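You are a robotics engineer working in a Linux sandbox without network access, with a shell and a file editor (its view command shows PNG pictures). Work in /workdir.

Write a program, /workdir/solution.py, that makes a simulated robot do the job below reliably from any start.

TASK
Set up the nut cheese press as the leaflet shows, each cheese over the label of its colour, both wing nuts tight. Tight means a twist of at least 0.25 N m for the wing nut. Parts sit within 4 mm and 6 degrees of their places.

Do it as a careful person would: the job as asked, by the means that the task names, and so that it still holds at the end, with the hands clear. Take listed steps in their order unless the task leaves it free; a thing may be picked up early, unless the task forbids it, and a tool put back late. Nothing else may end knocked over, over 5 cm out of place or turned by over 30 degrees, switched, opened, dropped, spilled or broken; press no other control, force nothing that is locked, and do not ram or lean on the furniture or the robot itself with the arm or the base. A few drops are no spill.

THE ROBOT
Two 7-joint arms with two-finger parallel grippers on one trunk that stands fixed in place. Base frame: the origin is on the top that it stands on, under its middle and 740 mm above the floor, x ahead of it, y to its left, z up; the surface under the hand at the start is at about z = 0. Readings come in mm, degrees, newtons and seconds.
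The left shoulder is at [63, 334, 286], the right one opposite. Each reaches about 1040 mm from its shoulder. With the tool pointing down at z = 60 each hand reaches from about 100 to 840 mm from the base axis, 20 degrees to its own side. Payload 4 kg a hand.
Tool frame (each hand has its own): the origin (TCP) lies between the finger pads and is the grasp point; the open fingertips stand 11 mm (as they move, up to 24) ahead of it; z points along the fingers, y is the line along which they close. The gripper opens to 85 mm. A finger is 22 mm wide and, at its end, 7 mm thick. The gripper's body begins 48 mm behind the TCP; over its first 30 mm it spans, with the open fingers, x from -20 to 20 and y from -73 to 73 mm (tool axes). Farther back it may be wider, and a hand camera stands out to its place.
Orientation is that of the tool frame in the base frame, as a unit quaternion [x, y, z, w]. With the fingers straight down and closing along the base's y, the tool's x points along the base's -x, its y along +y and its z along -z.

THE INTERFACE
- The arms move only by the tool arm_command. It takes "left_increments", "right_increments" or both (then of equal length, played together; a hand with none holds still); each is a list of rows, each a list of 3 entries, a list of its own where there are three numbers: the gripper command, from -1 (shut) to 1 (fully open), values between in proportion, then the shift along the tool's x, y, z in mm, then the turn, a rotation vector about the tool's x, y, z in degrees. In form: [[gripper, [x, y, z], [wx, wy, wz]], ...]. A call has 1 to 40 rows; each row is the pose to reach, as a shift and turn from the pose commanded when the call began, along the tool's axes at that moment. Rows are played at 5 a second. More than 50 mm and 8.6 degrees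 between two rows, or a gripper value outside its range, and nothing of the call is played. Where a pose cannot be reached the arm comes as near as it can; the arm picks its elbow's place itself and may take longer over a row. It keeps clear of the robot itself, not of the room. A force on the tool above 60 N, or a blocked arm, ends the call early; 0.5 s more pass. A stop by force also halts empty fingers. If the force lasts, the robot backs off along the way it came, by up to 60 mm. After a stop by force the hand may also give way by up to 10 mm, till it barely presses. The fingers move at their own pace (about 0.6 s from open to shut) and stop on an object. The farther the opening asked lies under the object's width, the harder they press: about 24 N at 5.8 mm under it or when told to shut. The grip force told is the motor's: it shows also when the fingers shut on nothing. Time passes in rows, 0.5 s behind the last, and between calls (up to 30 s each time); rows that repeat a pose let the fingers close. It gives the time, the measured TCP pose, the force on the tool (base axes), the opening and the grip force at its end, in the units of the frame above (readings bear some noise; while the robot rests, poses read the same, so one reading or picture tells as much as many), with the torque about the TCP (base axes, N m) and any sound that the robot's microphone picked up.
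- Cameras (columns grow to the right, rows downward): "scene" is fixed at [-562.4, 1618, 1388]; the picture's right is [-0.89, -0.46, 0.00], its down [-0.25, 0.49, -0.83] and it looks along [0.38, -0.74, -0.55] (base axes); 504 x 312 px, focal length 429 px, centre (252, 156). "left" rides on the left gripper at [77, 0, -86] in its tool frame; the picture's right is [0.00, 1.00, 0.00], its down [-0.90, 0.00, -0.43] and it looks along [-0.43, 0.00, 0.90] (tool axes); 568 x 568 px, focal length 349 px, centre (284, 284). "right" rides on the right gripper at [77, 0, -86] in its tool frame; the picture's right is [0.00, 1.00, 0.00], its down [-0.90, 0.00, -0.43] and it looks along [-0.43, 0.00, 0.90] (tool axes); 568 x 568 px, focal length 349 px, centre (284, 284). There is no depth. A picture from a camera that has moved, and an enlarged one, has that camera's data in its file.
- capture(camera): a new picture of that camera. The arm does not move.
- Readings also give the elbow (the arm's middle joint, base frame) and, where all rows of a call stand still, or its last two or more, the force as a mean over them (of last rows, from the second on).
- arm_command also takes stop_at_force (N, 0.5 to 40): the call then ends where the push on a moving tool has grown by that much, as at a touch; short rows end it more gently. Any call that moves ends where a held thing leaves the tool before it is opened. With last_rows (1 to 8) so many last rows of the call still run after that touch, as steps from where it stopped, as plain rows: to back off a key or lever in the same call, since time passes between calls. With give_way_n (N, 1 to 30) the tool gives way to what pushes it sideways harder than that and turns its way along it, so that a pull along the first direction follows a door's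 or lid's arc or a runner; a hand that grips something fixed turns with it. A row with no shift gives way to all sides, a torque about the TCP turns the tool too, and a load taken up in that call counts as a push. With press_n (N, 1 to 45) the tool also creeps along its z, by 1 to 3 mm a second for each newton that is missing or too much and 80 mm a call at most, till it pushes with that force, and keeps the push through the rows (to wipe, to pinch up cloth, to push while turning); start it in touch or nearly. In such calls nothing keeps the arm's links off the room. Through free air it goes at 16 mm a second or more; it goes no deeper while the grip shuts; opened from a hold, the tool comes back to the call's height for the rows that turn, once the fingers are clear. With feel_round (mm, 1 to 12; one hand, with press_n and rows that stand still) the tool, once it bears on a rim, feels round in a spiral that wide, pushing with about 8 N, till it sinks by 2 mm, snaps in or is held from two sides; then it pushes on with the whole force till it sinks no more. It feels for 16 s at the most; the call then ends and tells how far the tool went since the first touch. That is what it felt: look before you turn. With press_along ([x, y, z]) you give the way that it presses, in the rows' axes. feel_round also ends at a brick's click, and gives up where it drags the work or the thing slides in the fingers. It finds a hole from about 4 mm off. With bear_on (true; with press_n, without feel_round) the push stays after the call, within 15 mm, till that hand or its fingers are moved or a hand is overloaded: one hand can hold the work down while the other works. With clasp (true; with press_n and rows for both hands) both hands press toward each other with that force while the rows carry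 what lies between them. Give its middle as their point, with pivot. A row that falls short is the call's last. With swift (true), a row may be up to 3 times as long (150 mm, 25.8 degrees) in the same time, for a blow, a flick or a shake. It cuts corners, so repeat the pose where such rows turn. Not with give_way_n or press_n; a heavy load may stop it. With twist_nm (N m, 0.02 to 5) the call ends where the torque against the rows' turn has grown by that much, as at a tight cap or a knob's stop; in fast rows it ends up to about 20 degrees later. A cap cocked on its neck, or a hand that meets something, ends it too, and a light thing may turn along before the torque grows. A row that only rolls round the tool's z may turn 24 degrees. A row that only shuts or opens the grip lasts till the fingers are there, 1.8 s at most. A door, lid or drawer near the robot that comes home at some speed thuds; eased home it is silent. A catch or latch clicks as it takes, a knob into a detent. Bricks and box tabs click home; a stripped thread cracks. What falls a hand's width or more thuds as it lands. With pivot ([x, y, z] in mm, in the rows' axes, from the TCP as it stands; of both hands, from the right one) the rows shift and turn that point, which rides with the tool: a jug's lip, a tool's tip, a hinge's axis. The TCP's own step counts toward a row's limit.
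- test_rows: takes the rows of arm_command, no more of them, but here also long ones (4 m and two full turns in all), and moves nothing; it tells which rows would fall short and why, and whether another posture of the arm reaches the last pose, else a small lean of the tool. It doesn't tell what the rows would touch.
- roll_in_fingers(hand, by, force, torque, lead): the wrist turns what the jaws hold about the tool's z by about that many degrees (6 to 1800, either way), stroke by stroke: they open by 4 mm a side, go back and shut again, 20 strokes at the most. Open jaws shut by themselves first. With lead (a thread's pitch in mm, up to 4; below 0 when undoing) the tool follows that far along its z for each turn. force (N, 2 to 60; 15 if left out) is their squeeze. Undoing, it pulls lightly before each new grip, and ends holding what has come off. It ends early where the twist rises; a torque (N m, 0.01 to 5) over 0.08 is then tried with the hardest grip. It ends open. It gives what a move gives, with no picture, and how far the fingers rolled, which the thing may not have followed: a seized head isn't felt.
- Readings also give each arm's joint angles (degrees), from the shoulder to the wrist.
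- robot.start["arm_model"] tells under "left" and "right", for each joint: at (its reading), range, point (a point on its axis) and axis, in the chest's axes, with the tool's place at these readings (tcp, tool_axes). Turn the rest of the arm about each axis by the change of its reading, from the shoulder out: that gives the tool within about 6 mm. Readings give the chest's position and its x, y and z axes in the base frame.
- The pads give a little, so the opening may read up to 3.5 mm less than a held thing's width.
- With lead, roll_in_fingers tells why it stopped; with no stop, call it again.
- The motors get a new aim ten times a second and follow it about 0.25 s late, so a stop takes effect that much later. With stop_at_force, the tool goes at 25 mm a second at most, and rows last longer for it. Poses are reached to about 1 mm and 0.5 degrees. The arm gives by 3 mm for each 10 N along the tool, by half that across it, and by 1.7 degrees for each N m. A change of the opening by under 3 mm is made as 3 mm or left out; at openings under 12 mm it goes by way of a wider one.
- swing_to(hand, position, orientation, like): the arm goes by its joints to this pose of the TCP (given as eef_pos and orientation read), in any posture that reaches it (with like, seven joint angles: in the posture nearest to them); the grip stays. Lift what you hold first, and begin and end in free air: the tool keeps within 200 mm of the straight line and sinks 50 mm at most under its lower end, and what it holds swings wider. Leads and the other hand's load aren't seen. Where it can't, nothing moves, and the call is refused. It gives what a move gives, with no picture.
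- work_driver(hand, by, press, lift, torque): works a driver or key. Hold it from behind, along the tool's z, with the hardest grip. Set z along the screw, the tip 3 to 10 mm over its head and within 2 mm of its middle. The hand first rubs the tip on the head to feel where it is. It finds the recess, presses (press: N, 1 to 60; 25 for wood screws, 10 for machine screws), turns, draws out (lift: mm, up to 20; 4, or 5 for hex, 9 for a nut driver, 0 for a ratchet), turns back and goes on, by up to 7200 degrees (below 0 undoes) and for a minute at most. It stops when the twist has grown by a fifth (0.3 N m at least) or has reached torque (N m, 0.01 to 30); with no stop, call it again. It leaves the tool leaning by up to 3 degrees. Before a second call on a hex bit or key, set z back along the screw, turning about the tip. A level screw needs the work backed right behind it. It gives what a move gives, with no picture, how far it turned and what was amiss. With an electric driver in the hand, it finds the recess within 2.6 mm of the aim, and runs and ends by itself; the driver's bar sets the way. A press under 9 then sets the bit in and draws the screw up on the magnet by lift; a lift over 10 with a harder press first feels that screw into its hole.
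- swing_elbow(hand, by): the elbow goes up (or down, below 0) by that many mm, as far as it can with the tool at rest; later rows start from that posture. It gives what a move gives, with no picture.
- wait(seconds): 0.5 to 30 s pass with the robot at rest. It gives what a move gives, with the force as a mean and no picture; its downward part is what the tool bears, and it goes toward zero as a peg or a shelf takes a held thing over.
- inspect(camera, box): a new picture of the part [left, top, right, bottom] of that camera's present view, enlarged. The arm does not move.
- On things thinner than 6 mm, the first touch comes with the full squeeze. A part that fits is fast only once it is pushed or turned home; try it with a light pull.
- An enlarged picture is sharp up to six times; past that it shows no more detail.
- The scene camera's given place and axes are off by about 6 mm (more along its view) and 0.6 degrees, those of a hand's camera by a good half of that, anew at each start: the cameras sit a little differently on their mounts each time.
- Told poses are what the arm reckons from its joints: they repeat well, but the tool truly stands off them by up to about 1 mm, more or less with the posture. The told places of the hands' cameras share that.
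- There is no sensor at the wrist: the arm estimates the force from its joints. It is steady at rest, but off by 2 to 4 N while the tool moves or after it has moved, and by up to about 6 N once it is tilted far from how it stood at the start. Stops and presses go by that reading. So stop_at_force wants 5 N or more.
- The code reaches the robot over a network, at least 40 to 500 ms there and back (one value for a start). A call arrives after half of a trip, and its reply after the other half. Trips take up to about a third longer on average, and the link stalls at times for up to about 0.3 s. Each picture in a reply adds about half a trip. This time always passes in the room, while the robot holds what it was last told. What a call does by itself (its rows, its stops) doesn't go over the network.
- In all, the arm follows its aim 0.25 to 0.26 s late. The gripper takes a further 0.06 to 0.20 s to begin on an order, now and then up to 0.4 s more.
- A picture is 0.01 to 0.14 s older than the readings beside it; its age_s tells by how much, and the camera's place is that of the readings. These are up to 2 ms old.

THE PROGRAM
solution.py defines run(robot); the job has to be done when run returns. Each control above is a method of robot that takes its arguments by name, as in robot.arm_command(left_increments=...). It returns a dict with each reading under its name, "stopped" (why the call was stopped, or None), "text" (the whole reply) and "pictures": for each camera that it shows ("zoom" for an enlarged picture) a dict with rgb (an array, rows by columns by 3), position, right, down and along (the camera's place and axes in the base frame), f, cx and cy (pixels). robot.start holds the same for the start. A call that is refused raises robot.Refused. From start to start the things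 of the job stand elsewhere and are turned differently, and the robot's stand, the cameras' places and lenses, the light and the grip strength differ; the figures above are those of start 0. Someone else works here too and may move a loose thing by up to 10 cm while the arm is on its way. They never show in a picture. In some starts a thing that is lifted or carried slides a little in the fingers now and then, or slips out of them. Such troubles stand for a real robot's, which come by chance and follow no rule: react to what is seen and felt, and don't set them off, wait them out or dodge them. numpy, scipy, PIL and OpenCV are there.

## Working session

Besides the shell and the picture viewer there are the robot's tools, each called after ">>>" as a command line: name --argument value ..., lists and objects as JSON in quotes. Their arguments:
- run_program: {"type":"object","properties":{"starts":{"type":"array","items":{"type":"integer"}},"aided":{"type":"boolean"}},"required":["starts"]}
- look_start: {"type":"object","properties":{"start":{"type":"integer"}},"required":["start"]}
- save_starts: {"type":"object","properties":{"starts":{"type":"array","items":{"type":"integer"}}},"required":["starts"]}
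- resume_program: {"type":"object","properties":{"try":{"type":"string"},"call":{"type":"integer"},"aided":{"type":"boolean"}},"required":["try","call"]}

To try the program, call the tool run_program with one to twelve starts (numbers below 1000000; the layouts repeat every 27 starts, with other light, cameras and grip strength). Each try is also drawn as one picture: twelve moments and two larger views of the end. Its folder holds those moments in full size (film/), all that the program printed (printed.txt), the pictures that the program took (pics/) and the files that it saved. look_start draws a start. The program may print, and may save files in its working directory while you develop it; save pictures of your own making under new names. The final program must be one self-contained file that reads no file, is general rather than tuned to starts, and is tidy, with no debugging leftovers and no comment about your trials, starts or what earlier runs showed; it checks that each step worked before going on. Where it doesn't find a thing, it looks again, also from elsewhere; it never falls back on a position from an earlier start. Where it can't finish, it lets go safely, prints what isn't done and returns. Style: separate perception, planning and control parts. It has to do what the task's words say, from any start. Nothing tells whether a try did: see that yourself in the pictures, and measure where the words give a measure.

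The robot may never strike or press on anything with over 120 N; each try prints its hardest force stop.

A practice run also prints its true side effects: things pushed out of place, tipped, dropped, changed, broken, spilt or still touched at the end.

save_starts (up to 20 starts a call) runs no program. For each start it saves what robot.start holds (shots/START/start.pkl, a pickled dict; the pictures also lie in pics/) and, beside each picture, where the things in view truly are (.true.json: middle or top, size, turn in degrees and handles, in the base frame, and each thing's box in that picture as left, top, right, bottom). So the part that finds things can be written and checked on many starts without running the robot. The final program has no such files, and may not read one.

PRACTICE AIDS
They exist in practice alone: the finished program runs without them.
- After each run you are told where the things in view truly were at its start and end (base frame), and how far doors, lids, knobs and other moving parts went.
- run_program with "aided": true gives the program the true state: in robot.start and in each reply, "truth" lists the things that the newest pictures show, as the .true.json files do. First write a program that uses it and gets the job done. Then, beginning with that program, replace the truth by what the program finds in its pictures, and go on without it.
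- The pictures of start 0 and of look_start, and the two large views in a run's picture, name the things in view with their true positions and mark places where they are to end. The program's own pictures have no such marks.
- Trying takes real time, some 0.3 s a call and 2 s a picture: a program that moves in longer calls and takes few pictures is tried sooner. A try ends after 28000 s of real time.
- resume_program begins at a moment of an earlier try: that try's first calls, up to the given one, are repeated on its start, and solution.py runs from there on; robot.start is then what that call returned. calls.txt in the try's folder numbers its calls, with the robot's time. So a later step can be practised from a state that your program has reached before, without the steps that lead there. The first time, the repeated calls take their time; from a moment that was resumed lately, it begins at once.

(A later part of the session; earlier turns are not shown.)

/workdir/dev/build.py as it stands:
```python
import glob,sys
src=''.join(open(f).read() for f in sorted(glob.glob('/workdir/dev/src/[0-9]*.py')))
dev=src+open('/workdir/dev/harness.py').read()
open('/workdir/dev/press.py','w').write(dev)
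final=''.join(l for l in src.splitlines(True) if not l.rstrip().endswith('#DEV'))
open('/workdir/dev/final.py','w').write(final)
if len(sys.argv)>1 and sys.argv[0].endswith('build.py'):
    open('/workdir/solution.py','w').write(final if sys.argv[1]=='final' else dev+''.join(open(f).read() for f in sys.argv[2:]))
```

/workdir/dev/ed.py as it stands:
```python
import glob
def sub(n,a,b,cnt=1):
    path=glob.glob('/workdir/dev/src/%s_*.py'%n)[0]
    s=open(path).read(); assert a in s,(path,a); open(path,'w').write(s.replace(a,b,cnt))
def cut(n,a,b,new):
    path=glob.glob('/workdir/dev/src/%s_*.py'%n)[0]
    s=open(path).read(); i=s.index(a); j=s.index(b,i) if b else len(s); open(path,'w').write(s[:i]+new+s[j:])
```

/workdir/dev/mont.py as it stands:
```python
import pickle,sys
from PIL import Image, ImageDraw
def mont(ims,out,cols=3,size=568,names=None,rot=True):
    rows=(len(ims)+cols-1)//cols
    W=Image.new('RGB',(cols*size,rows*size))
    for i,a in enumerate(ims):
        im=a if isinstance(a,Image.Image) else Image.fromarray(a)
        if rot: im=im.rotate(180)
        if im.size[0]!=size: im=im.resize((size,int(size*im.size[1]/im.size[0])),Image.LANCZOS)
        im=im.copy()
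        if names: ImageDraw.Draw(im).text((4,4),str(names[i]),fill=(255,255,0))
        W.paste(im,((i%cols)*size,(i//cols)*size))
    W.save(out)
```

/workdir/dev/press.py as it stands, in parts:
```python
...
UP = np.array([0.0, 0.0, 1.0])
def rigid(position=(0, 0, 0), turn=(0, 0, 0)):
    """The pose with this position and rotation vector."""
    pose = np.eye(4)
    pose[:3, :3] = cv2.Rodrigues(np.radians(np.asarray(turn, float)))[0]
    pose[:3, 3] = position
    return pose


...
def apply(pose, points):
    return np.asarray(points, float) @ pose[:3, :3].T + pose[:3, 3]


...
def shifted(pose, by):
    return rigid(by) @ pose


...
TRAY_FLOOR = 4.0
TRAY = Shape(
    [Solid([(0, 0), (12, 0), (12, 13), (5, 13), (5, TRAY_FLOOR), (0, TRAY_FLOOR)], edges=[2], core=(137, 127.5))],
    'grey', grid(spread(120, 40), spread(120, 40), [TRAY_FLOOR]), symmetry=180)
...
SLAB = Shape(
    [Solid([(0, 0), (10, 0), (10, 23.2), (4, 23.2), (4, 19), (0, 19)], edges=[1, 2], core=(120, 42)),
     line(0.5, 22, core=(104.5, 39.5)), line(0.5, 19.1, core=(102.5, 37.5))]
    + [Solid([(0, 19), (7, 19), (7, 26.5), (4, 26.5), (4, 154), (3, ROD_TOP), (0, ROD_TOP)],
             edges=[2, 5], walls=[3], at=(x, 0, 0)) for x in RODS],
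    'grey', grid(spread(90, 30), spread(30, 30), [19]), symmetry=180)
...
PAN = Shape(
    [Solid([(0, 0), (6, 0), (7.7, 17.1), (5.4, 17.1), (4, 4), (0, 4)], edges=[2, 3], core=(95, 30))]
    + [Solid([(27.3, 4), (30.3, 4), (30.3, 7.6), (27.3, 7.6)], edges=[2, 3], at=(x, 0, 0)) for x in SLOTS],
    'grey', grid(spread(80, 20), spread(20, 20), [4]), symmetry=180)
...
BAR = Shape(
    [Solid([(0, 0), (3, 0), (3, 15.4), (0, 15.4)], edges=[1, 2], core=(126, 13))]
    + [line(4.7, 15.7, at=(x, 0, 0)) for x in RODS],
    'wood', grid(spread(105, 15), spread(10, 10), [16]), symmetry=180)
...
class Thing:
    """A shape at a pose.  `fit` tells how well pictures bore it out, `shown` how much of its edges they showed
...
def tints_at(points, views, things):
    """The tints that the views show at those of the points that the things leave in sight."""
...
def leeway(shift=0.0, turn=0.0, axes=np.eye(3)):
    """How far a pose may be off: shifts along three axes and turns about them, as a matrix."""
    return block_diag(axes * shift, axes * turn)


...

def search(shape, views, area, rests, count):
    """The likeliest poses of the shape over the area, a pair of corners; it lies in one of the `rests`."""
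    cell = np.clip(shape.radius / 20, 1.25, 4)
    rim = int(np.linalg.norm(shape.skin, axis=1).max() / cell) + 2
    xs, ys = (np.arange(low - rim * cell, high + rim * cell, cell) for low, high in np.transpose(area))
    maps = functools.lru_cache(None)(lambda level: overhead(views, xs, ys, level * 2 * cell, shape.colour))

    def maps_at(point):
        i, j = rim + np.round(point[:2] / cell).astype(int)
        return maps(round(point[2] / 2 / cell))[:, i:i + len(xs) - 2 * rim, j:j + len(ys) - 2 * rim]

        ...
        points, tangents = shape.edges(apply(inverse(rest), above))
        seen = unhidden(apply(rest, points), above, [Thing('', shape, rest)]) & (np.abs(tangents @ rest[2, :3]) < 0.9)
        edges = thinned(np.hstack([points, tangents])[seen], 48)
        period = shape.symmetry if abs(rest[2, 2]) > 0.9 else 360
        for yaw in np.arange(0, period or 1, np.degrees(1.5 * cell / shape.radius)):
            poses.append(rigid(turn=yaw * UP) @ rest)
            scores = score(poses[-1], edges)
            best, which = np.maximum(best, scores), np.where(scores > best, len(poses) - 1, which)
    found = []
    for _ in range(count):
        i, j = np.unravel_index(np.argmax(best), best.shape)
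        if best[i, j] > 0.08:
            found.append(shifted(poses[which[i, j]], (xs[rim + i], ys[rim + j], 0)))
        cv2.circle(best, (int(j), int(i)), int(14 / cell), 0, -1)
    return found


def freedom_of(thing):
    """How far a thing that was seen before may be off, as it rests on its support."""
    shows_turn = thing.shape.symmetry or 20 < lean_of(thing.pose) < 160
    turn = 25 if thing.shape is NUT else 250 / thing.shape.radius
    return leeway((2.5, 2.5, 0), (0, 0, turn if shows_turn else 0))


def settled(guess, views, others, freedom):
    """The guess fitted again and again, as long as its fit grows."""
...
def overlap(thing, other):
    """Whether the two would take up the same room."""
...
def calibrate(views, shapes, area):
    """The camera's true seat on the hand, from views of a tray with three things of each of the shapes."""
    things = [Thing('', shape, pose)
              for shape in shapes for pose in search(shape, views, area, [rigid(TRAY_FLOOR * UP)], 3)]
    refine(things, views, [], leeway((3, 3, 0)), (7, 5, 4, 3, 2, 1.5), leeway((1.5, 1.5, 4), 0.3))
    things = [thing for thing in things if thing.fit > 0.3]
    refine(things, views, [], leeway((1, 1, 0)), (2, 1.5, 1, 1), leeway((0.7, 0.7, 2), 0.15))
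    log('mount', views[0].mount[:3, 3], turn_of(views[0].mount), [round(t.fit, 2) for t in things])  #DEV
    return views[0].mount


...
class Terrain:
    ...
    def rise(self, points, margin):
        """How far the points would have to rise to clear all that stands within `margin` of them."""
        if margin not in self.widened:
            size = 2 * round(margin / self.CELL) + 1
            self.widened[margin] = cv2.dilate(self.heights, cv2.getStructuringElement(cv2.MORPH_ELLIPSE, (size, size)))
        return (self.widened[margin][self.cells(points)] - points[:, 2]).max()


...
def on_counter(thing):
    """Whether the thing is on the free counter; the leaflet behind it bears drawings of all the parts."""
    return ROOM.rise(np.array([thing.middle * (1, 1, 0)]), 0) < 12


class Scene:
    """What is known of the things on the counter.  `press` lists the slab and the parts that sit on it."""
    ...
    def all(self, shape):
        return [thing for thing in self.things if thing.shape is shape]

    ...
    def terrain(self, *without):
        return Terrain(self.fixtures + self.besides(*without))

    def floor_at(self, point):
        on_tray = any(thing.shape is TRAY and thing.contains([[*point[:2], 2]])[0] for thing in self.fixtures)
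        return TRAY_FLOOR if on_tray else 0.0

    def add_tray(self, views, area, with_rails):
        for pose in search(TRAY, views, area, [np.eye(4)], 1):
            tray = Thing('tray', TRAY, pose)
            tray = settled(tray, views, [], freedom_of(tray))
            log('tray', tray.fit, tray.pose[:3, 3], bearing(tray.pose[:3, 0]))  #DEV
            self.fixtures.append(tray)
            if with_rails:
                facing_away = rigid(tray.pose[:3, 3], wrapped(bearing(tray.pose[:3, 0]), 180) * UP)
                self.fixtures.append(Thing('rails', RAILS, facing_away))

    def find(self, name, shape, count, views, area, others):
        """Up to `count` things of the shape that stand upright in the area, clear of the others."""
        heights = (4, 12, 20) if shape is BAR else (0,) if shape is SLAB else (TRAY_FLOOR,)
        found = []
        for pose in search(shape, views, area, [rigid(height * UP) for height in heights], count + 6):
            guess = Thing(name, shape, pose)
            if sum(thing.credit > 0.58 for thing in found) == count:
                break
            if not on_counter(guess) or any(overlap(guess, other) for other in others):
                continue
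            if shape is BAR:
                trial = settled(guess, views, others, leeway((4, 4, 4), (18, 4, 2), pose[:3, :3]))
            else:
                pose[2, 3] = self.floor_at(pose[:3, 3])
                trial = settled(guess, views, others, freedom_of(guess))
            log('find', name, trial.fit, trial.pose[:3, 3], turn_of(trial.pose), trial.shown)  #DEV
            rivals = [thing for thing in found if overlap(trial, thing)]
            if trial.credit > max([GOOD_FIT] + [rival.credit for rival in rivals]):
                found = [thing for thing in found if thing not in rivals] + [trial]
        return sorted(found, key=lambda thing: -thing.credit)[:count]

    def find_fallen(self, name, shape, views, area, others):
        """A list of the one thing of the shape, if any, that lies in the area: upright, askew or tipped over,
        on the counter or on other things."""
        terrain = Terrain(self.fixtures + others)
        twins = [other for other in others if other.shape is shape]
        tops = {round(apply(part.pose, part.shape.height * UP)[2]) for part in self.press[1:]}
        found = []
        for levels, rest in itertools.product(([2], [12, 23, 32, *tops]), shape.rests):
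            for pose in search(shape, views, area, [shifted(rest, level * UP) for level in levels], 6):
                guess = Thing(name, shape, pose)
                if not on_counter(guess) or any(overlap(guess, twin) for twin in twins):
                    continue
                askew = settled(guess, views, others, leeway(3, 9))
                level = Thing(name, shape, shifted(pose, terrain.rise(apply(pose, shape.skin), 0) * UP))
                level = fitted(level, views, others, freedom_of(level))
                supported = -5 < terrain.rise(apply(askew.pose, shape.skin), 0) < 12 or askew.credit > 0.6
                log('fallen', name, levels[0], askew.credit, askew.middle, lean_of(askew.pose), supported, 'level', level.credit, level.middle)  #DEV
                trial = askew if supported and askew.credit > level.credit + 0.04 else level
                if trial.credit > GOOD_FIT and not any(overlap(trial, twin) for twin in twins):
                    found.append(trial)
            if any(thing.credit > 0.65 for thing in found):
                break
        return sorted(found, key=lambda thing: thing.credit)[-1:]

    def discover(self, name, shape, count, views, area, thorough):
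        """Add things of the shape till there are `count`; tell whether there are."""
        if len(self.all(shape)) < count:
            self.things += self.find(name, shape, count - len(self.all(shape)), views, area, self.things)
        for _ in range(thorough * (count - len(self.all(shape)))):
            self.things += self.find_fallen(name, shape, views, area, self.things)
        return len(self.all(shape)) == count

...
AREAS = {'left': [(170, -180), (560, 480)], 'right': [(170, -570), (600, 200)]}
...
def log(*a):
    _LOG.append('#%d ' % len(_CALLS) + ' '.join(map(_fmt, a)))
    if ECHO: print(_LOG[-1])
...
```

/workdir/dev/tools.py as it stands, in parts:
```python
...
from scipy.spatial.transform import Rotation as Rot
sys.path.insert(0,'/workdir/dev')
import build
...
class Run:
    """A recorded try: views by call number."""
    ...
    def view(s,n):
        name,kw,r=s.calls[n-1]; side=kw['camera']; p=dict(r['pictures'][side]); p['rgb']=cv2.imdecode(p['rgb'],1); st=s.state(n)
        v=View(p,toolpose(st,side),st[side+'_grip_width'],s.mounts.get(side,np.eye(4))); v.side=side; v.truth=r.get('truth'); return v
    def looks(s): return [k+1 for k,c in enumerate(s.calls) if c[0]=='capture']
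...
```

```bash
cd /workdir; awk '/===== wing nut/{f=1} f' runs/010_start3/log.txt | cut -c1-215 | sed 's/  */ /g' | sed -n 22,62p; grep -n "def screw" -A32 dev/src_010/7_job.py | head -60
```

```text
#237 elbow -10.29
#238 r t=443.1 n=1 [ 339. -138. 177.6 305.1 -0. 0.4] e [-0.1 0.3 0. ] [ 0. -0.2 -0. ] w 17.60 28.40 F [ 0.9 -0.8 0.4] Tz 0.15 sw -10 q7 80 
#239 r t=446.4 n=13 [ 339.1 -138.1 177.1 124.2 0.1 0.4] e [0.01 0.2 0.13] [ 0.2 -0.2 -0.1] w 17.60 28.00 F [-0.9 -1.4 1.1] Tz 0.14 sw 29 q7 -55 twist_nm
#240 r t=449.8 n=9 [ 339.8 -138.3 177. 304.6 0.1 0.1] e [0.71 0. 0.03] [ 0.1 -0.5 0.3] w 52.40 0.00 F [-0.8 1.1 2.1] Tz 0.14 sw -31 q7 56 
#241 elbow -4.46
#242 r t=453.8 n=1 [ 339.1 -138. 177.2 304.2 -0.1 0.6] e [0.01 0.3 0.23] [ 0. 0. -0.1] w 17.60 27.40 F [-1. 0.6 1. ] Tz 0.12 sw -4 q7 86 
#243 r t=456.9 n=12 [ 339. -138.1 176.5 124.1 -0. 0.4] e [-0.09 0.2 0.15] [ 0.1 -0.2 -0.2] w 17.60 27.60 F [-0.3 -1.2 2.5] Tz 0.01 sw 38 q7 -47 twist_nm
#244 r t=460.5 n=9 [ 339.1 -138.1 176.3 304.5 -0.2 0.4] e [ 0.01 0.2 -0.05] [-0.1 -0.2 0.2] w 52.40 0.10 F [-0.6 0.8 1.3] Tz 0.13 sw -23 q7 64 
#245 elbow -11.30
#246 r t=463.4 n=1 [ 339. -138. 176.4 304.3 -0.2 0.4] e [-0.09 0.3 0.05] [-0.1 -0.2 0. ] w 17.60 27.10 F [-0.6 1.4 1.3] Tz 0.22 sw -11 q7 78 
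#247 r t=466.5 n=12 [ 339. -138. 175.9 124.3 0.1 0.5] e [-0.08 0.3 0.18] [ 0.2 -0.1 0. ] w 17.60 27.50 F [-0.1 -0.9 -0.2] Tz 0.13 sw 37 q7 -48 twist_nm
#248 r t=470.1 n=9 [ 339.4 -138.5 175.9 304.4 -0.2 0.4] e [ 0.32 -0.2 0.18] [-0.1 -0.2 0.1] w 52.40 0.00 F [ 0.9 -0.7 0.9] Tz 0.26 sw -25 q7 62 
#249 elbow -13.61
#250 r t=472.9 n=1 [ 339.2 -138.2 175.9 304.3 -0.2 0.4] e [0.12 0.1 0.18] [-0.1 -0.2 0. ] w 17.60 28.00 F [-1.4 -0.8 0.6] Tz 0.14 sw -14 q7 75 
#251 r t=475.9 n=12 [ 338.7 -137.7 175.2 123.9 0.2 0.3] e [-0.38 0.6 0.1 ] [ 0.3 -0.3 -0.3] w 17.60 27.60 F [-2.5 1.3 1.4] Tz 0.16 sw 34 q7 -50 twist_nm
#252 r t=479.4 n=9 [ 339.2 -137.8 175.1 304.5 0. 0.3] e [0.12 0.5 0. ] [ 0.1 -0.3 0.2] w 52.40 0.00 F [-1.1 1.3 0.7] Tz 0.16 sw -26 q7 60 
#253 elbow -7.06
#254 r t=483.0 n=1 [ 339. -138. 174.9 304.2 -0.1 0.2] e [-0.08 0.3 -0.2 ] [-0.1 -0.4 -0.1] w 17.60 27.60 F [-0.5 0.1 0.2] Tz 0.19 sw -7 q7 82 
#255 r t=486.1 n=12 [ 339.1 -137.9 174.4 124.2 0.1 0.5] e [ 0.03 0.41 -0.07] [ 0.2 -0.1 -0.1] w 17.60 27.50 F [-1.3 -0.3 2. ] Tz 0.12 sw 38 q7 -47 twist_nm
#256 r t=489.6 n=9 [ 339.6 -138.3 174.7 304.5 -0.2 0.4] e [0.53 0.01 0.23] [-0.1 -0.2 0.2] w 52.80 0.10 F [0.3 0.8 1.2] Tz 0.18 sw -23 q7 64 
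#257 elbow -12.02
#258 r t=492.7 n=1 [ 339.5 -138.3 174.7 304.1 -0.1 0.5] e [0.43 0.01 0.23] [-0.1 -0.1 -0.2] w 17.60 27.70 F [-0.5 0.1 1.3] Tz 0.13 sw -12 q7 76 
#259 r t=495.7 n=12 [ 339.1 -137.8 174.1 124.2 0.1 0.5] e [0.04 0.51 0.25] [ 0.2 -0.1 -0.1] w 17.60 27.50 F [-2.5 0.6 2.2] Tz 0.19 sw 36 q7 -48 twist_nm
#260 r t=499.2 n=9 [ 339.9 -138.8 174. 304.5 0.1 0.4] e [ 0.84 -0.49 0.15] [ 0.2 -0.2 0.2] w 52.40 0.10 F [1.1 0.1 2.4] Tz 0.14 sw -25 q7 62 
#261 elbow -16.14
#262 r t=502.0 n=1 [ 339.3 -138.4 174. 304.2 -0.1 0.5] e [ 0.24 -0.09 0.15] [-0. -0.1 -0.1] w 17.60 27.50 F [0.3 0. 1.5] Tz 0.20 sw -16 q7 72 
#263 r t=505.1 n=12 [ 338.9 -137.9 173.3 124.1 0.2 0.4] e [-0.16 0.41 0.08] [ 0.3 -0.2 -0.2] w 17.60 27.80 F [-3.6 1.3 1.8] Tz 0.16 sw 30 q7 -54 twist_nm
#264 r t=508.7 n=9 [ 339.7 -138.5 172.9 304.2 -0. 0.2] e [ 0.64 -0.19 -0.32] [ 0. -0.4 -0.1] w 52.40 0.20 F [-0.8 0.4 1.1] Tz 0.10 sw -30 q7 56 
#265 elbow -2.97
#266 r t=512.7 n=1 [ 339.1 -138.4 173.2 304.1 -0.1 0.2] e [ 0.04 -0.09 -0.02] [-0.1 -0.4 -0.2] w 17.60 27.50 F [ 0.7 -0.2 1. ] Tz 0.26 sw -3 q7 87 
#267 r t=515.9 n=12 [ 338.9 -137.9 172.8 124.2 0.1 0.5] e [-0.15 0.41 0.2 ] [ 0.2 -0.1 -0.1] w 17.60 28.20 F [-2.9 1.9 1.2] Tz 0.23 sw 41 q7 -44 twist_nm
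#268 r t=519.1 n=9 [ 339.7 -138.3 173.3 304.5 0.1 0.6] e [0.65 0.01 0.7 ] [0.2 0. 0.2] w 52.80 0.10 F [0. 0.9 1.2] Tz 0.09 sw -22 q7 65 
#269 elbow -11.02
#270 r t=522.0 n=1 [ 339.2 -137.9 172.8 304.2 0. 0.8] e [0.15 0.41 0.2 ] [ 0.1 0.2 -0.1] w 17.60 27.50 F [ 0.8 -0.5 1.5] Tz 0.10 sw -11 q7 78 
#271 r t=525.1 n=12 [ 339. -137.9 172.3 123.9 -0. 0.4] e [-0.04 0.41 0.33] [ 0.1 -0.2 -0.3] w 17.60 27.40 F [-0.3 -0.9 2.2] Tz 0.17 sw 35 q7 -50 twist_nm
#272 r t=526.9 n=4 [ 338.8 -138.1 227.9 124.5 0. 0.3] e [-0.24 0.21 0.93] [ 0.1 -0.3 0.2] w 52.80 0.10 F [-0.5 1. -0.5] Tz 0.08 sw 33 q7 -56 
#272 ===== wing nut
#272 grasp wing nut 1.87 [ 412.15 -428.32 31.32 88.35 0. -0. ]
#273 r t=530.1 n=12 [ 412. -428.4 91.6 88.4 -0.1 0.2] e [-0.15 -0.08 0.28] [-0.1 0.2 0. ] w 33.60 0.00 F [-0.3 -1. 2.4] Tz 0.21 sw 36 q7 -27 
#274 elbow 4.27
#275 follow wing nut 0.03 [ 413.92 -429.26 4. ] [ 1.77 -0.94 0. ] 
321:    def screw(self, arm, strokes):
322-        """Turn the held nut down by so many half turns at the most, and let go; tell whether it has come tight."""
323-        nut, grip = arm.load, arm.grip
324-        for stroke in range(strokes + 1):
325-            if stroke:
326-                arm.load = None
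327-                arm.play([arm.aim] + arm.roll(-180, 22.5), grip.release)
328-                arm.raise_elbow()
329-                if not arm.close_on(nut, grip):
330-                    raise Mishap('the fingers missed the wing nut')
331-            by = wrist_turn(arm.aim, arm.side) - 90
332-            tight = by > 20 and arm.play(arm.roll(by, 15, by / 360 * PITCH), twist_nm=TIGHT)
333-            if tight:
334-                break
335-        arm.let_go()
336-        return bool(tight)
337-
338-    def fasten(self):
339-        """Run both nuts down before either is tightened, so that the bar stays level."""
340-        slab = self.scene.press[0]
341-        first, = self.install_each(NUT, [Seat(slab, (RODS[0], 0, NUT_START), ROD_TOP - NUT_START)])
342-        self.screw(self.right, 9)
343-        self.install_each(NUT, [Seat(slab, (RODS[1], 0, NUT_START), ROD_TOP - NUT_START)])
344-        self.screw(self.right, 24)
345-        self.take(self.right, first, [first.pose])
346-        self.screw(self.right, 15)
347-        self.park(self.right)
348-
349-    def assemble(self):
350-        self.survey()
351-        slab = self.scene.press[0]
352-        cheeses = matched(self.scene.all(CHEESE), self.labels)
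353-        pan, = self.install_each(PAN, [Seat(slab, (0, 0, 19), 4.2)])
```

```bash
cd /workdir; f(){ sed 's/  */ /g' | cut -c1-${1:-230}; }; echo == 25; grep -v '^#[0-9]*    ' runs/011_start25/log.txt | f 130 | head -40; echo == 9; grep -B7 -A14 MISHAP runs/011_start9/log.txt | f; echo == 18;  grep -B8 -A10 MISHAP runs/011_start18/log.txt | f
```

```text
== 25
#10 mount [ 1.56 -0.6 -0.62] [-0.22 -0.24 -0.09] (0.70 0.69 0.78 0.89 0.79 0.82)
#10 tray 0.76 [357.21 310.69 0. ] 175.47
#10 find drip pan 0.76 [441.32 304.13 4. ] [ 0. 0. 85.35] 3.55
#10 find drain plate 0.74 [345.25 226.87 4. ] [0. 0. 0.] 3.58
#10 find drain plate 0.69 [358.55 396.02 4. ] [0. 0. 0.] 2.17
#10 find drain plate 0.70 [351.94 311.56 4. ] [0. 0. 0.] 2.33
#10 find mould 0.89 [265.11 318.53 4. ] [0. 0. 0.] 3.26
#10 find mould 0.79 [271.87 403.07 4. ] [0. 0. 0.] 2.76
#10 find mould 0.82 [258.46 233.86 4. ] [0. 0. 0.] 3.30
#18 fallen slab 2 0.24 [450.91 304.37 79.01] 0.39 False level 0.20 [450.28 303.42 98.85]
#18 fallen slab 2 0.23 [461.58 300.1 80.24] 0.69 False level 0.19 [461.15 300.06 98.85]
#18 fallen slab 2 0.25 [438.04 308.08 76.52] 1.78 False level 0.20 [438.48 306.38 98.85]
#18 fallen slab 2 0.27 [453.94 288.31 79.61] 0.60 False level 0.26 [450.26 287.6 98.85]
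#18 fallen slab 2 0.23 [438.6 284.37 78.57] 0.63 False level 0.21 [438.28 283.9 98.85]
#18 fallen slab 2 0.23 [427.8 306.23 78.75] 2.02 False level 0.19 [426.41 303.51 98.85]
#18 fallen slab 12 0.23 [449.61 296.8 89.28] 0.17 True level 0.20 [449.77 297.71 98.85]
#18 fallen slab 12 0.24 [453.7 287.6 89.89] 0.46 True level 0.25 [453.2 287.68 98.85]
#18 fallen slab 12 0.26 [439.64 293.57 88.26] 0.35 True level 0.23 [437.78 291.3 98.85]
#18 fallen slab 12 0.25 [433.06 301.96 87.41] 10.68 False level 0.20 [434.33 303.47 98.85]
#18 fallen slab 12 0.27 [454.52 311.44 85.38] 0.64 False level 0.23 [455.05 311.29 98.85]
#18 fallen slab 12 0.22 [450.42 275.39 90.57] 0.23 True level 0.22 [450.31 277.81 98.85]
#20 real 307 s
== 9
#53 ===== drain plate
#53 grasp drain plate 12.69 [342.34 358.54 34.97 150. 0. 0. ]
#54 l t=116.8 n=13 [342.9 357.9 95.1 150.1 0. -0. ] e [ 0.56 -0.64 0.13] [ 0. -0. 0.1] w 56.40 0.00 F [0.8 0.9 1. ] Tz 0.23 sw 1 q7 36 
#55 follow drain plate 0.74 [342.57 358.42 4. ] [ 0.23 -0.11 0. ] | err [0.6 0.4 0. ] tilt 0 0.00
#56 l t=118.0 n=1 [343.4 358.6 60.7 150.1 0. 0.1] e [ 1.39 -0.46 -0.14] [0. 0.1 0.2] w 56.40 0.10 F [ 1.3 -0.7 1.9] Tz 0.02 sw 1 q7 36 
#57 l t=119.8 n=6 [342. 358.4 34.8 150.1 0. 0.1] e [-0.57 -0.02 -0.17] [0. 0.1 0.2] w 56.40 0.00 F [ 0. -0.5 0.2] Tz 0.05 sw 1 q7 36 stop_at_force
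#58 l t=120.8 n=1 [341.9 358.4 34.7 150.1 0. 0.1] e [-0.67 -0.02 -0.27] [0. 0.1 0.2] w 40.30 0.00 F [ 0.3 -0.6 0.1] Tz 0.06 sw 1 q7 36 
#58 MISHAP the fingers missed the drain plate
#59 l t=122.2 n=3 [341.7 358.4 65.6 150.1 0.1 -0. ] e [-0.87 -0.02 0.63] [ 0.1 -0. 0.2] w 50.40 0.20 F [ 1. 0.8 -0.7] Tz -0.14 sw 1 q7 36 
#60 l t=123.9 n=5 [363.8 345.5 153.4 150. 0.1 0.1] e [-0.42 -0.42 -0.27] [ 0.1 0.1 -0. ] w 85.20 0.10 F [-0.2 0.7 0.5] Tz 0.05 sw 1 q7 32 
#62 l t=127.9 n=16 [320.6 345.6 153.2 30. -0.1 0.1] e [-0.32 -0.32 -0.47] [-0.1 0.1 0. ] w 85.20 0.10 F [ 1.8 -0.1 -0.2] Tz -0.05 sw 5 q7 148 
#63 check drain plate 0.00 [0. 0. 0.] 0.00 | err [-0.4 66.6 0.3] tilt 0
#63 fallen drain plate 2 0.78 [373.65 283.06 10.44] 0.83 True level 0.76 [373.63 283.14 11. ]
#63 fallen drain plate 2 0.66 [372.62 283.3 10.66] 5.82 True level 0.27 [366.27 282.69 11. ]
#63 fallen drain plate 2 0.78 [373.64 283.06 10.43] 0.82 True level 0.25 [379.47 277.63 11. ]
#63 fallen drain plate 2 0.78 [373.64 283.07 10.46] 0.78 True level 0.40 [372.23 278.44 11. ]
#63 sought drain plate 0.78 [373.64 283.07 10.46] 0.78 | err [ 0.6 0.1 -0.5] tilt 0
#63 grasp drain plate 12.77 [373.86 283.32 34.43 44.85 -0.59 0.51]
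#64 l t=135.6 n=5 [372.7 282.8 94. 44.7 -0.4 0.7] e [-1.16 -0.52 -0.43] [ 0.2 0.2 -0.2] w 56.40 0.10 F [-1.2 0.5 0.3] Tz 0.00 sw 5 q7 120 
#65 follow drain plate 0.68 [374.2 282.8 3.46] [ 0.62 -0.2 0. ] | err [ 1.3 -0.1 -0.5] tilt 0 -0.15
#66 l t=136.9 n=1 [374.2 283.5 61.1 45.2 -0.5 0.5] e [-0.28 0.37 0.67] [0.1 0. 0.1] w 56.40 0.10 F [1.2 0. 0.1] Tz 0.13 sw 5 q7 118 
#67 l t=138.7 n=6 [374.8 283.2 33.7 45.1 -0.4 0.4] e [ 0.05 0.45 -0.05] [ 0.2 -0.1 0.1] w 56.40 0.10 F [ 0.3 0.8 -0.7] Tz 0.12 sw 5 q7 117 stop_at_force
== 18
#264 r t=511.8 n=9 [350.7 104.7 178.1 328. -0. -0.6] e [-0.9 1. 0.7] [-0. 0. 0.2] w 52.40 0.00 F [ 0.2 0.3 -1. ] Tz 0.20 sw -72 q7 47 
#265 elbow -14.23
#266 r t=516.2 n=1 [349.4 104.6 177.4 328. -0.2 -0.7] e [-1.3 -0.1 -0.7] [-0.2 -0.1 0.2] w 17.20 37.60 F [-1.8 -2.1 0.2] Tz 0.12 sw -14 q7 80 
#266 nut [355.89 100.98 151.17] -32.76
#267 r t=519.5 n=12 [360.2 98.4 176.9 147.8 0.1 0.9] e [-1.85 1.35 0.12] [0.1 0.3 0.1] w 17.20 38.00 F [-5.4 -0.8 0. ] Tz -0.06 sw 34 q7 -59 twist_nm
#268 r t=523.9 n=9 [363. 97.3 176.8 327.8 0.1 -0.4] e [ 2.8 -1.1 -0.1] [0.2 0.2 0.1] w 52.40 0.20 F [ 1.1 0.6 -0.7] Tz 0.10 sw -69 q7 50 
#269 elbow -12.01
#270 r t=528.1 n=1 [364.9 100.2 178.2 327.6 0.2 -0.8] e [1.9 2.9 1.4] [ 0.3 -0.2 -0.2] w 28.40 37.90 F [ 5.5 6.1 -0.2] Tz 0.16 sw -12 q7 84 
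#270 MISHAP the fingers missed the wing nut
#271 r t=530.3 n=3 [362.8 97.4 206.7 327.7 -0. -0.5] e [-2.1 -2.8 -1.5] [ 0. 0.1 -0.1] w 51.70 0.10 F [ 0.5 1.6 -0.2] Tz 0.06 sw -12 q7 84 
#271 grasp wing nut 0.55 [ 348.77 -130.32 179.75 304.34 0.23 0.32]
#272 r t=532.7 n=8 [ 349. -130.8 240.1 304.5 0.3 0.3] e [ 0.23 -0.48 0.35] [ 0. -0.1 0.1] w 33.70 0.00 F [ 0.9 1.7 -0.8] Tz 0.07 sw -4 q7 87 
#273 follow wing nut 0.64 [ 346.99 -128.8 152.63] [-1.63 1.41 0. ] -55.48
#274 r t=534.1 n=1 [ 347.1 -128.2 206.1 304.5 0.3 0.3] e [0.19 0.23 0.69] [ 0. -0.1 0.1] w 33.70 0.10 F [-0.6 -0.6 0.8] Tz 0.04 sw -5 q7 86 
#275 r t=535.9 n=6 [ 347.7 -128.9 179.5 304.5 0.3 0.3] e [0.75 0.24 0.44] [ 0. -0.1 0.1] w 33.70 0.10 F [0.2 0.9 0.5] Tz 0.06 sw -5 q7 85 stop_at_force
#276 r t=537.1 n=1 [ 347.5 -129. 179.7 304.5 0.3 0.3] e [0.55 0.14 0.64] [ 0. -0.1 0.1] w 17.20 37.90 F [-0.4 0.4 1.5] Tz 0.04 sw -5 q7 85 
#276 nut [ 346.99 -128.8 152.63] -55.48
#277 r t=541.1 n=12 [ 347. -131.5 179.1 124.1 -0.5 -0.5] e [ 0.7 -3.04 0.67] [-0.3 -0.2 -0.3] w 17.20 37.90 F [-0.9 -8.9 -1. ] Tz 0.28 sw 39 q7 -48 twist_nm
#278 r t=545.0 n=9 [ 347.1 -129.2 179. 304.7 0.2 0.1] e [ 0.1 2.3 -0.1] [-0. -0.2 0.3] w 52.40 0.10 F [0.3 0.6 0.3] Tz 0.18 sw -24 q7 63 
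```

```bash
cd /workdir; cat > /tmp/v.py <<'E'
import sys; sys.path.insert(0,'/workdir/dev')
from tools import *
R=Run(sys.argv[1]); ns=[int(a) for a in sys.argv[2:]]
ims=[]
for n in ns:
    v=R.view(n); im=v.rgb.astype(np.uint8).copy(); cv2.putText(im,str(n),(5,25),0,.8,(255,255,0),2); ims.append(im)
while len(ims)>3 and len(ims)%3: ims.append(0*ims[0])
im=np.vstack([np.hstack(ims[k:k+3]) for k in range(0,len(ims),3)])
cv2.imwrite('/tmp/m.png',im[...,::-1])
E
python - <<'E'
import sys; sys.path.insert(0,'/workdir/dev')
from tools import *
R=Run('011_start25'); print(R.looks()); print(R.start['left_eef_pos'])
for n in R.looks()[:9]:
    print(n,[ (t['name'],t['centre'],t['yaw']) for t in R.view(n).truth if 'slab' in t['name']])
E
python /tmp/v.py 011_start25 2 4 6 12 14 16
```

```text
[2, 4, 6, 8, 10, 12, 14, 16, 18]
[535.1, -93.1, 253.5]
2 [('press slab', [345.0, -20.0, 78.0], -90.0)]
4 [('press slab', [345.0, -20.0, 78.0], -90.0)]
6 [('press slab', [345.0, -20.0, 78.0], -90.0)]
8 [('press slab', [345.0, -20.0, 78.0], -90.0)]
10 [('press slab', [345.0, -20.0, 78.0], -90.0)]
12 [('press slab', [345.0, -20.0, 78.0], -90.0)]
14 [('press slab', [345.0, -20.0, 78.0], -90.0)]
16 [('press slab', [345.0, -20.0, 78.0], -90.0)]
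18 [('press slab', [345.0, -20.0, 78.0], -90.0)]
```

View /tmp/m.png

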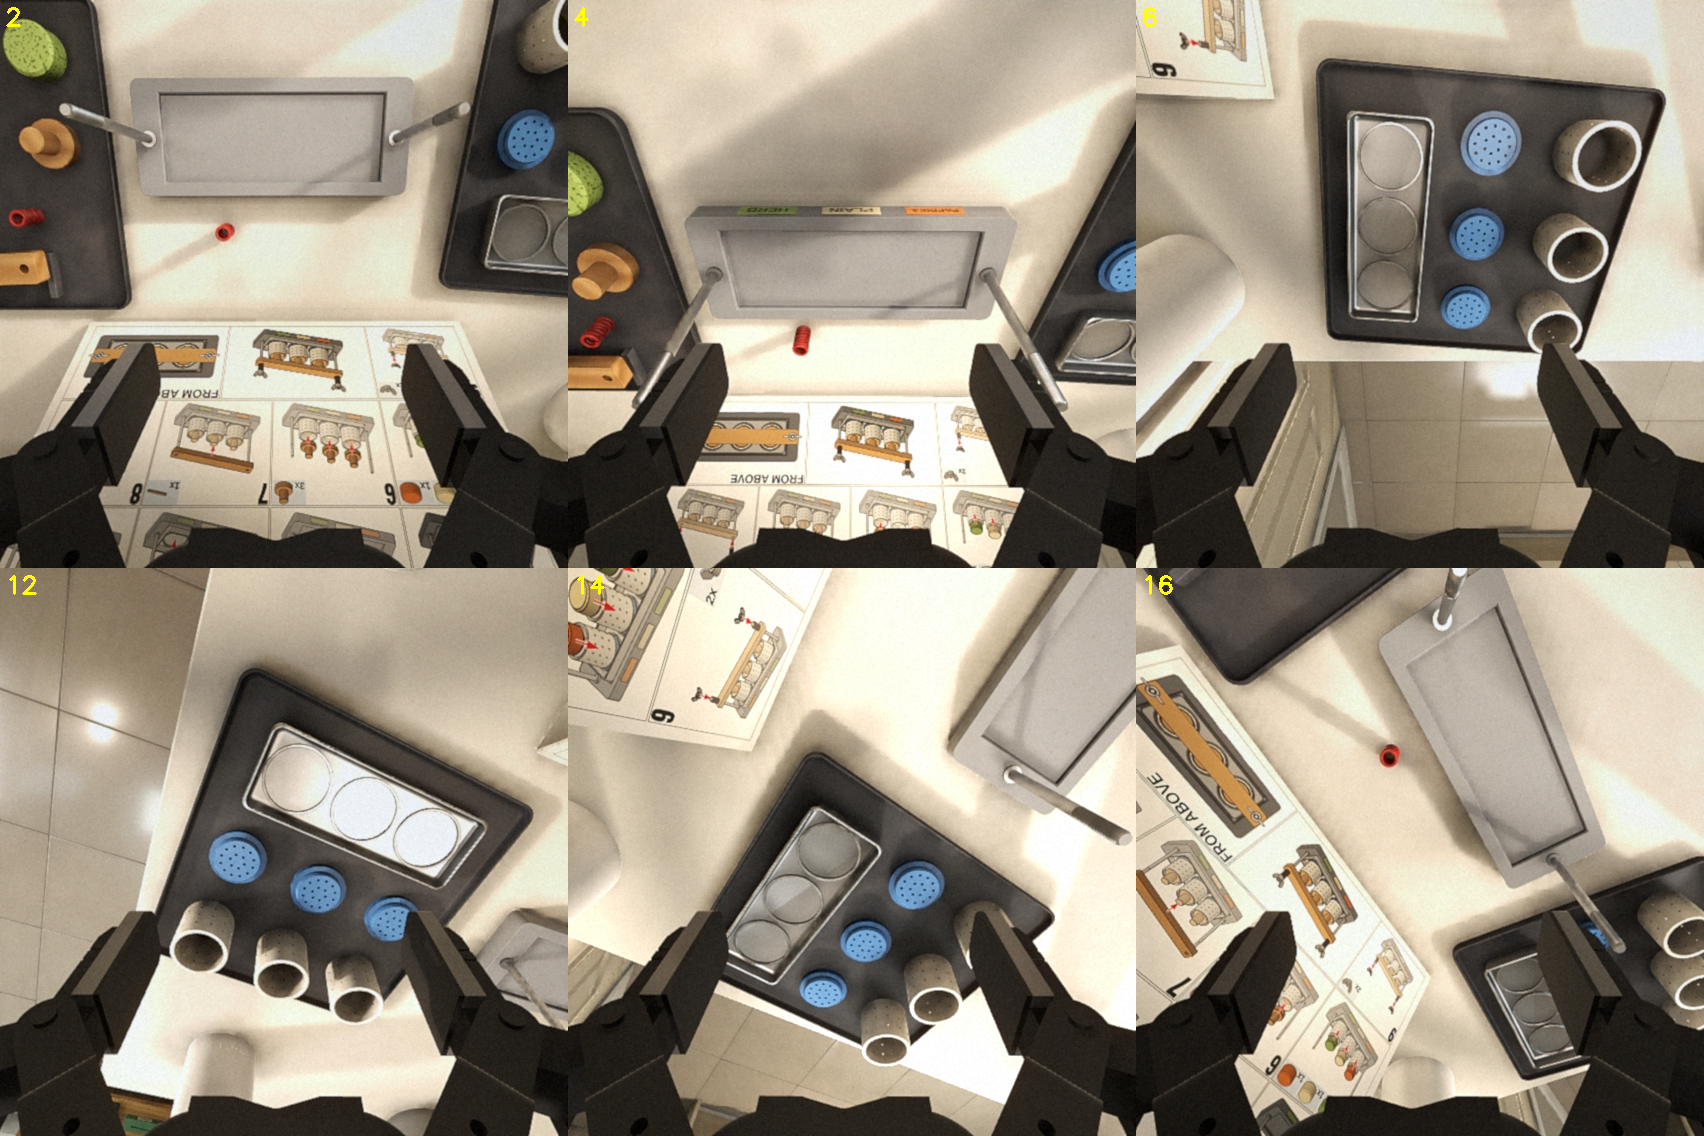

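```bash
cd /workdir; python - <<'E'
import sys; sys.path.insert(0,'/workdir/dev')
from ed import *
cut(4,"def search(shape, views, area, rests, count):","    cell = np.clip","""def search(shape, views, area, rests):
    \"\"\"Yield likely poses of the shape over the area (a pair of corners), the best first; it lies in one of the `rests`.\"\"\"
""")
cut(4,"    found = []\n    for _ in range(count):\n        i, j","\n\ndef freedom_of","""    while best.max() > 0.08:
        i, j = np.unravel_index(np.argmax(best), best.shape)
        yield shifted(poses[which[i, j]], (xs[rim + i], ys[rim + j], 0))
        cv2.circle(best, (int(j), int(i)), int(14 / cell), 0, -1)


def candidates(name, shape, views, area, rests, others, count):
    \"\"\"The likeliest things of the shape that lie on the free counter, clear of the others.\"\"\"
    guesses = (Thing(name, shape, pose) for pose in search(shape, views, area, rests))
    return itertools.islice((guess for guess in guesses
                             if on_counter(guess) and not any(overlap(guess, other) for other in others)), count)
""")
sub(4,"""    things = [Thing('', shape, pose)
              for shape in shapes for pose in search(shape, views, area, [rigid(TRAY_FLOOR * UP)], 3)]""","""    things = [thing for shape in shapes for thing in candidates('', shape, views, area, [rigid(TRAY_FLOOR * UP)], [], 3)]""")
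sub(4,"""        for pose in search(TRAY, views, area, [np.eye(4)], 1):
            tray = Thing('tray', TRAY, pose)
""","""        for tray in candidates('tray', TRAY, views, area, [np.eye(4)], [], 1):
""")
sub(4,"""        for pose in search(shape, views, area, [rigid(height * UP) for height in heights], count + 6):
            guess = Thing(name, shape, pose)
            if sum(thing.credit > 0.58 for thing in found) == count:
                break
            if not on_counter(guess) or any(overlap(guess, other) for other in others):
                continue
            if shape is BAR:
                trial = settled(guess, views, others, leeway((4, 4, 4), (18, 4, 2), pose[:3, :3]))
            else:
                pose[2, 3] = self.floor_at(pose[:3, 3])
""","""        for guess in candidates(name, shape, views, area, [rigid(z * UP) for z in heights], others, count + 5):
            if sum(thing.credit > 0.58 for thing in found) == count:
                break
            if shape is BAR:
                trial = settled(guess, views, others, leeway((4, 4, 4), (18, 4, 2), guess.pose[:3, :3]))
            else:
                guess.pose[2, 3] = self.floor_at(guess.middle)
""")
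sub(4,"""            for pose in search(shape, views, area, [shifted(rest, level * UP) for level in levels], 6):
                guess = Thing(name, shape, pose)
                if not on_counter(guess) or any(overlap(guess, twin) for twin in twins):
                    continue
                askew = settled(guess, views, others, leeway(3, 9))
                level = Thing(name, shape, shifted(pose, terrain.rise(apply(pose, shape.skin), 0) * UP))
""","""            for guess in candidates(name, shape, views, area, [shifted(rest, z * UP) for z in levels], twins, 4):
                askew = settled(guess, views, others, leeway(3, 9))
                level = Thing(name, shape, shifted(guess.pose, terrain.rise(apply(guess.pose, shape.skin), 0) * UP))
""")
sub(4,"        yield shifted(poses[which[i, j]]","        log('   peak', best[i, j], xs[rim + i], ys[rim + j])  #DEV\n        yield shifted(poses[which[i, j]]")
E
python - <<'E'
import sys; sys.path.insert(0,'/workdir/dev')
from tools import *
press.ECHO=True
R=Run('011_start25'); V=[R.view(n) for n in (2,4,6,8,10)]
sc=Scene(); sc.discover('pan',PAN,1,V,AREAS['left'],False); sc.discover('slab',SLAB,1,V,AREAS['left'],False)
s=sc.all(SLAB)[0]
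for v in V[:2]: print(np.median(tints_at(apply(s.pose,SLAB.paint),[v],[]),0))
E
```

```text
#0    peak 0.5143739 442.00 300.00
#0 find pan 0.66 [441.99 304.02   0.  ] [ 0.   0.  85.2] 3.59
#0    peak 0.40428147 446.00 312.00
#0    peak 0.50159067 454.00 300.00
#0    peak 0.4717076 442.00 304.00
#0    peak 0.4307193 426.00 308.00
#0    peak 0.4283622 450.00 288.00
#0    peak 0.39277008 366.00 224.00
#0    peak 0.37820938 438.00 284.00
#0    peak 0.36504072 442.00 328.00
#0    peak 0.3638142 450.00 272.00
#0    peak 0.36339936 454.00 316.00
#0    peak 0.34943312 354.00 -20.00
#0 find slab 0.67 [344.9  -19.89   0.  ] [ 0.    0.   90.05] 2.26
#0    peak 0.32561943 454.00 332.00
#0    peak 0.32179287 462.00 280.00
#0    peak 0.32075417 438.00 268.00
#0    peak 0.31994826 342.00 -24.00
[-0.02 -0.04]
[-0.01 -0.04]
```

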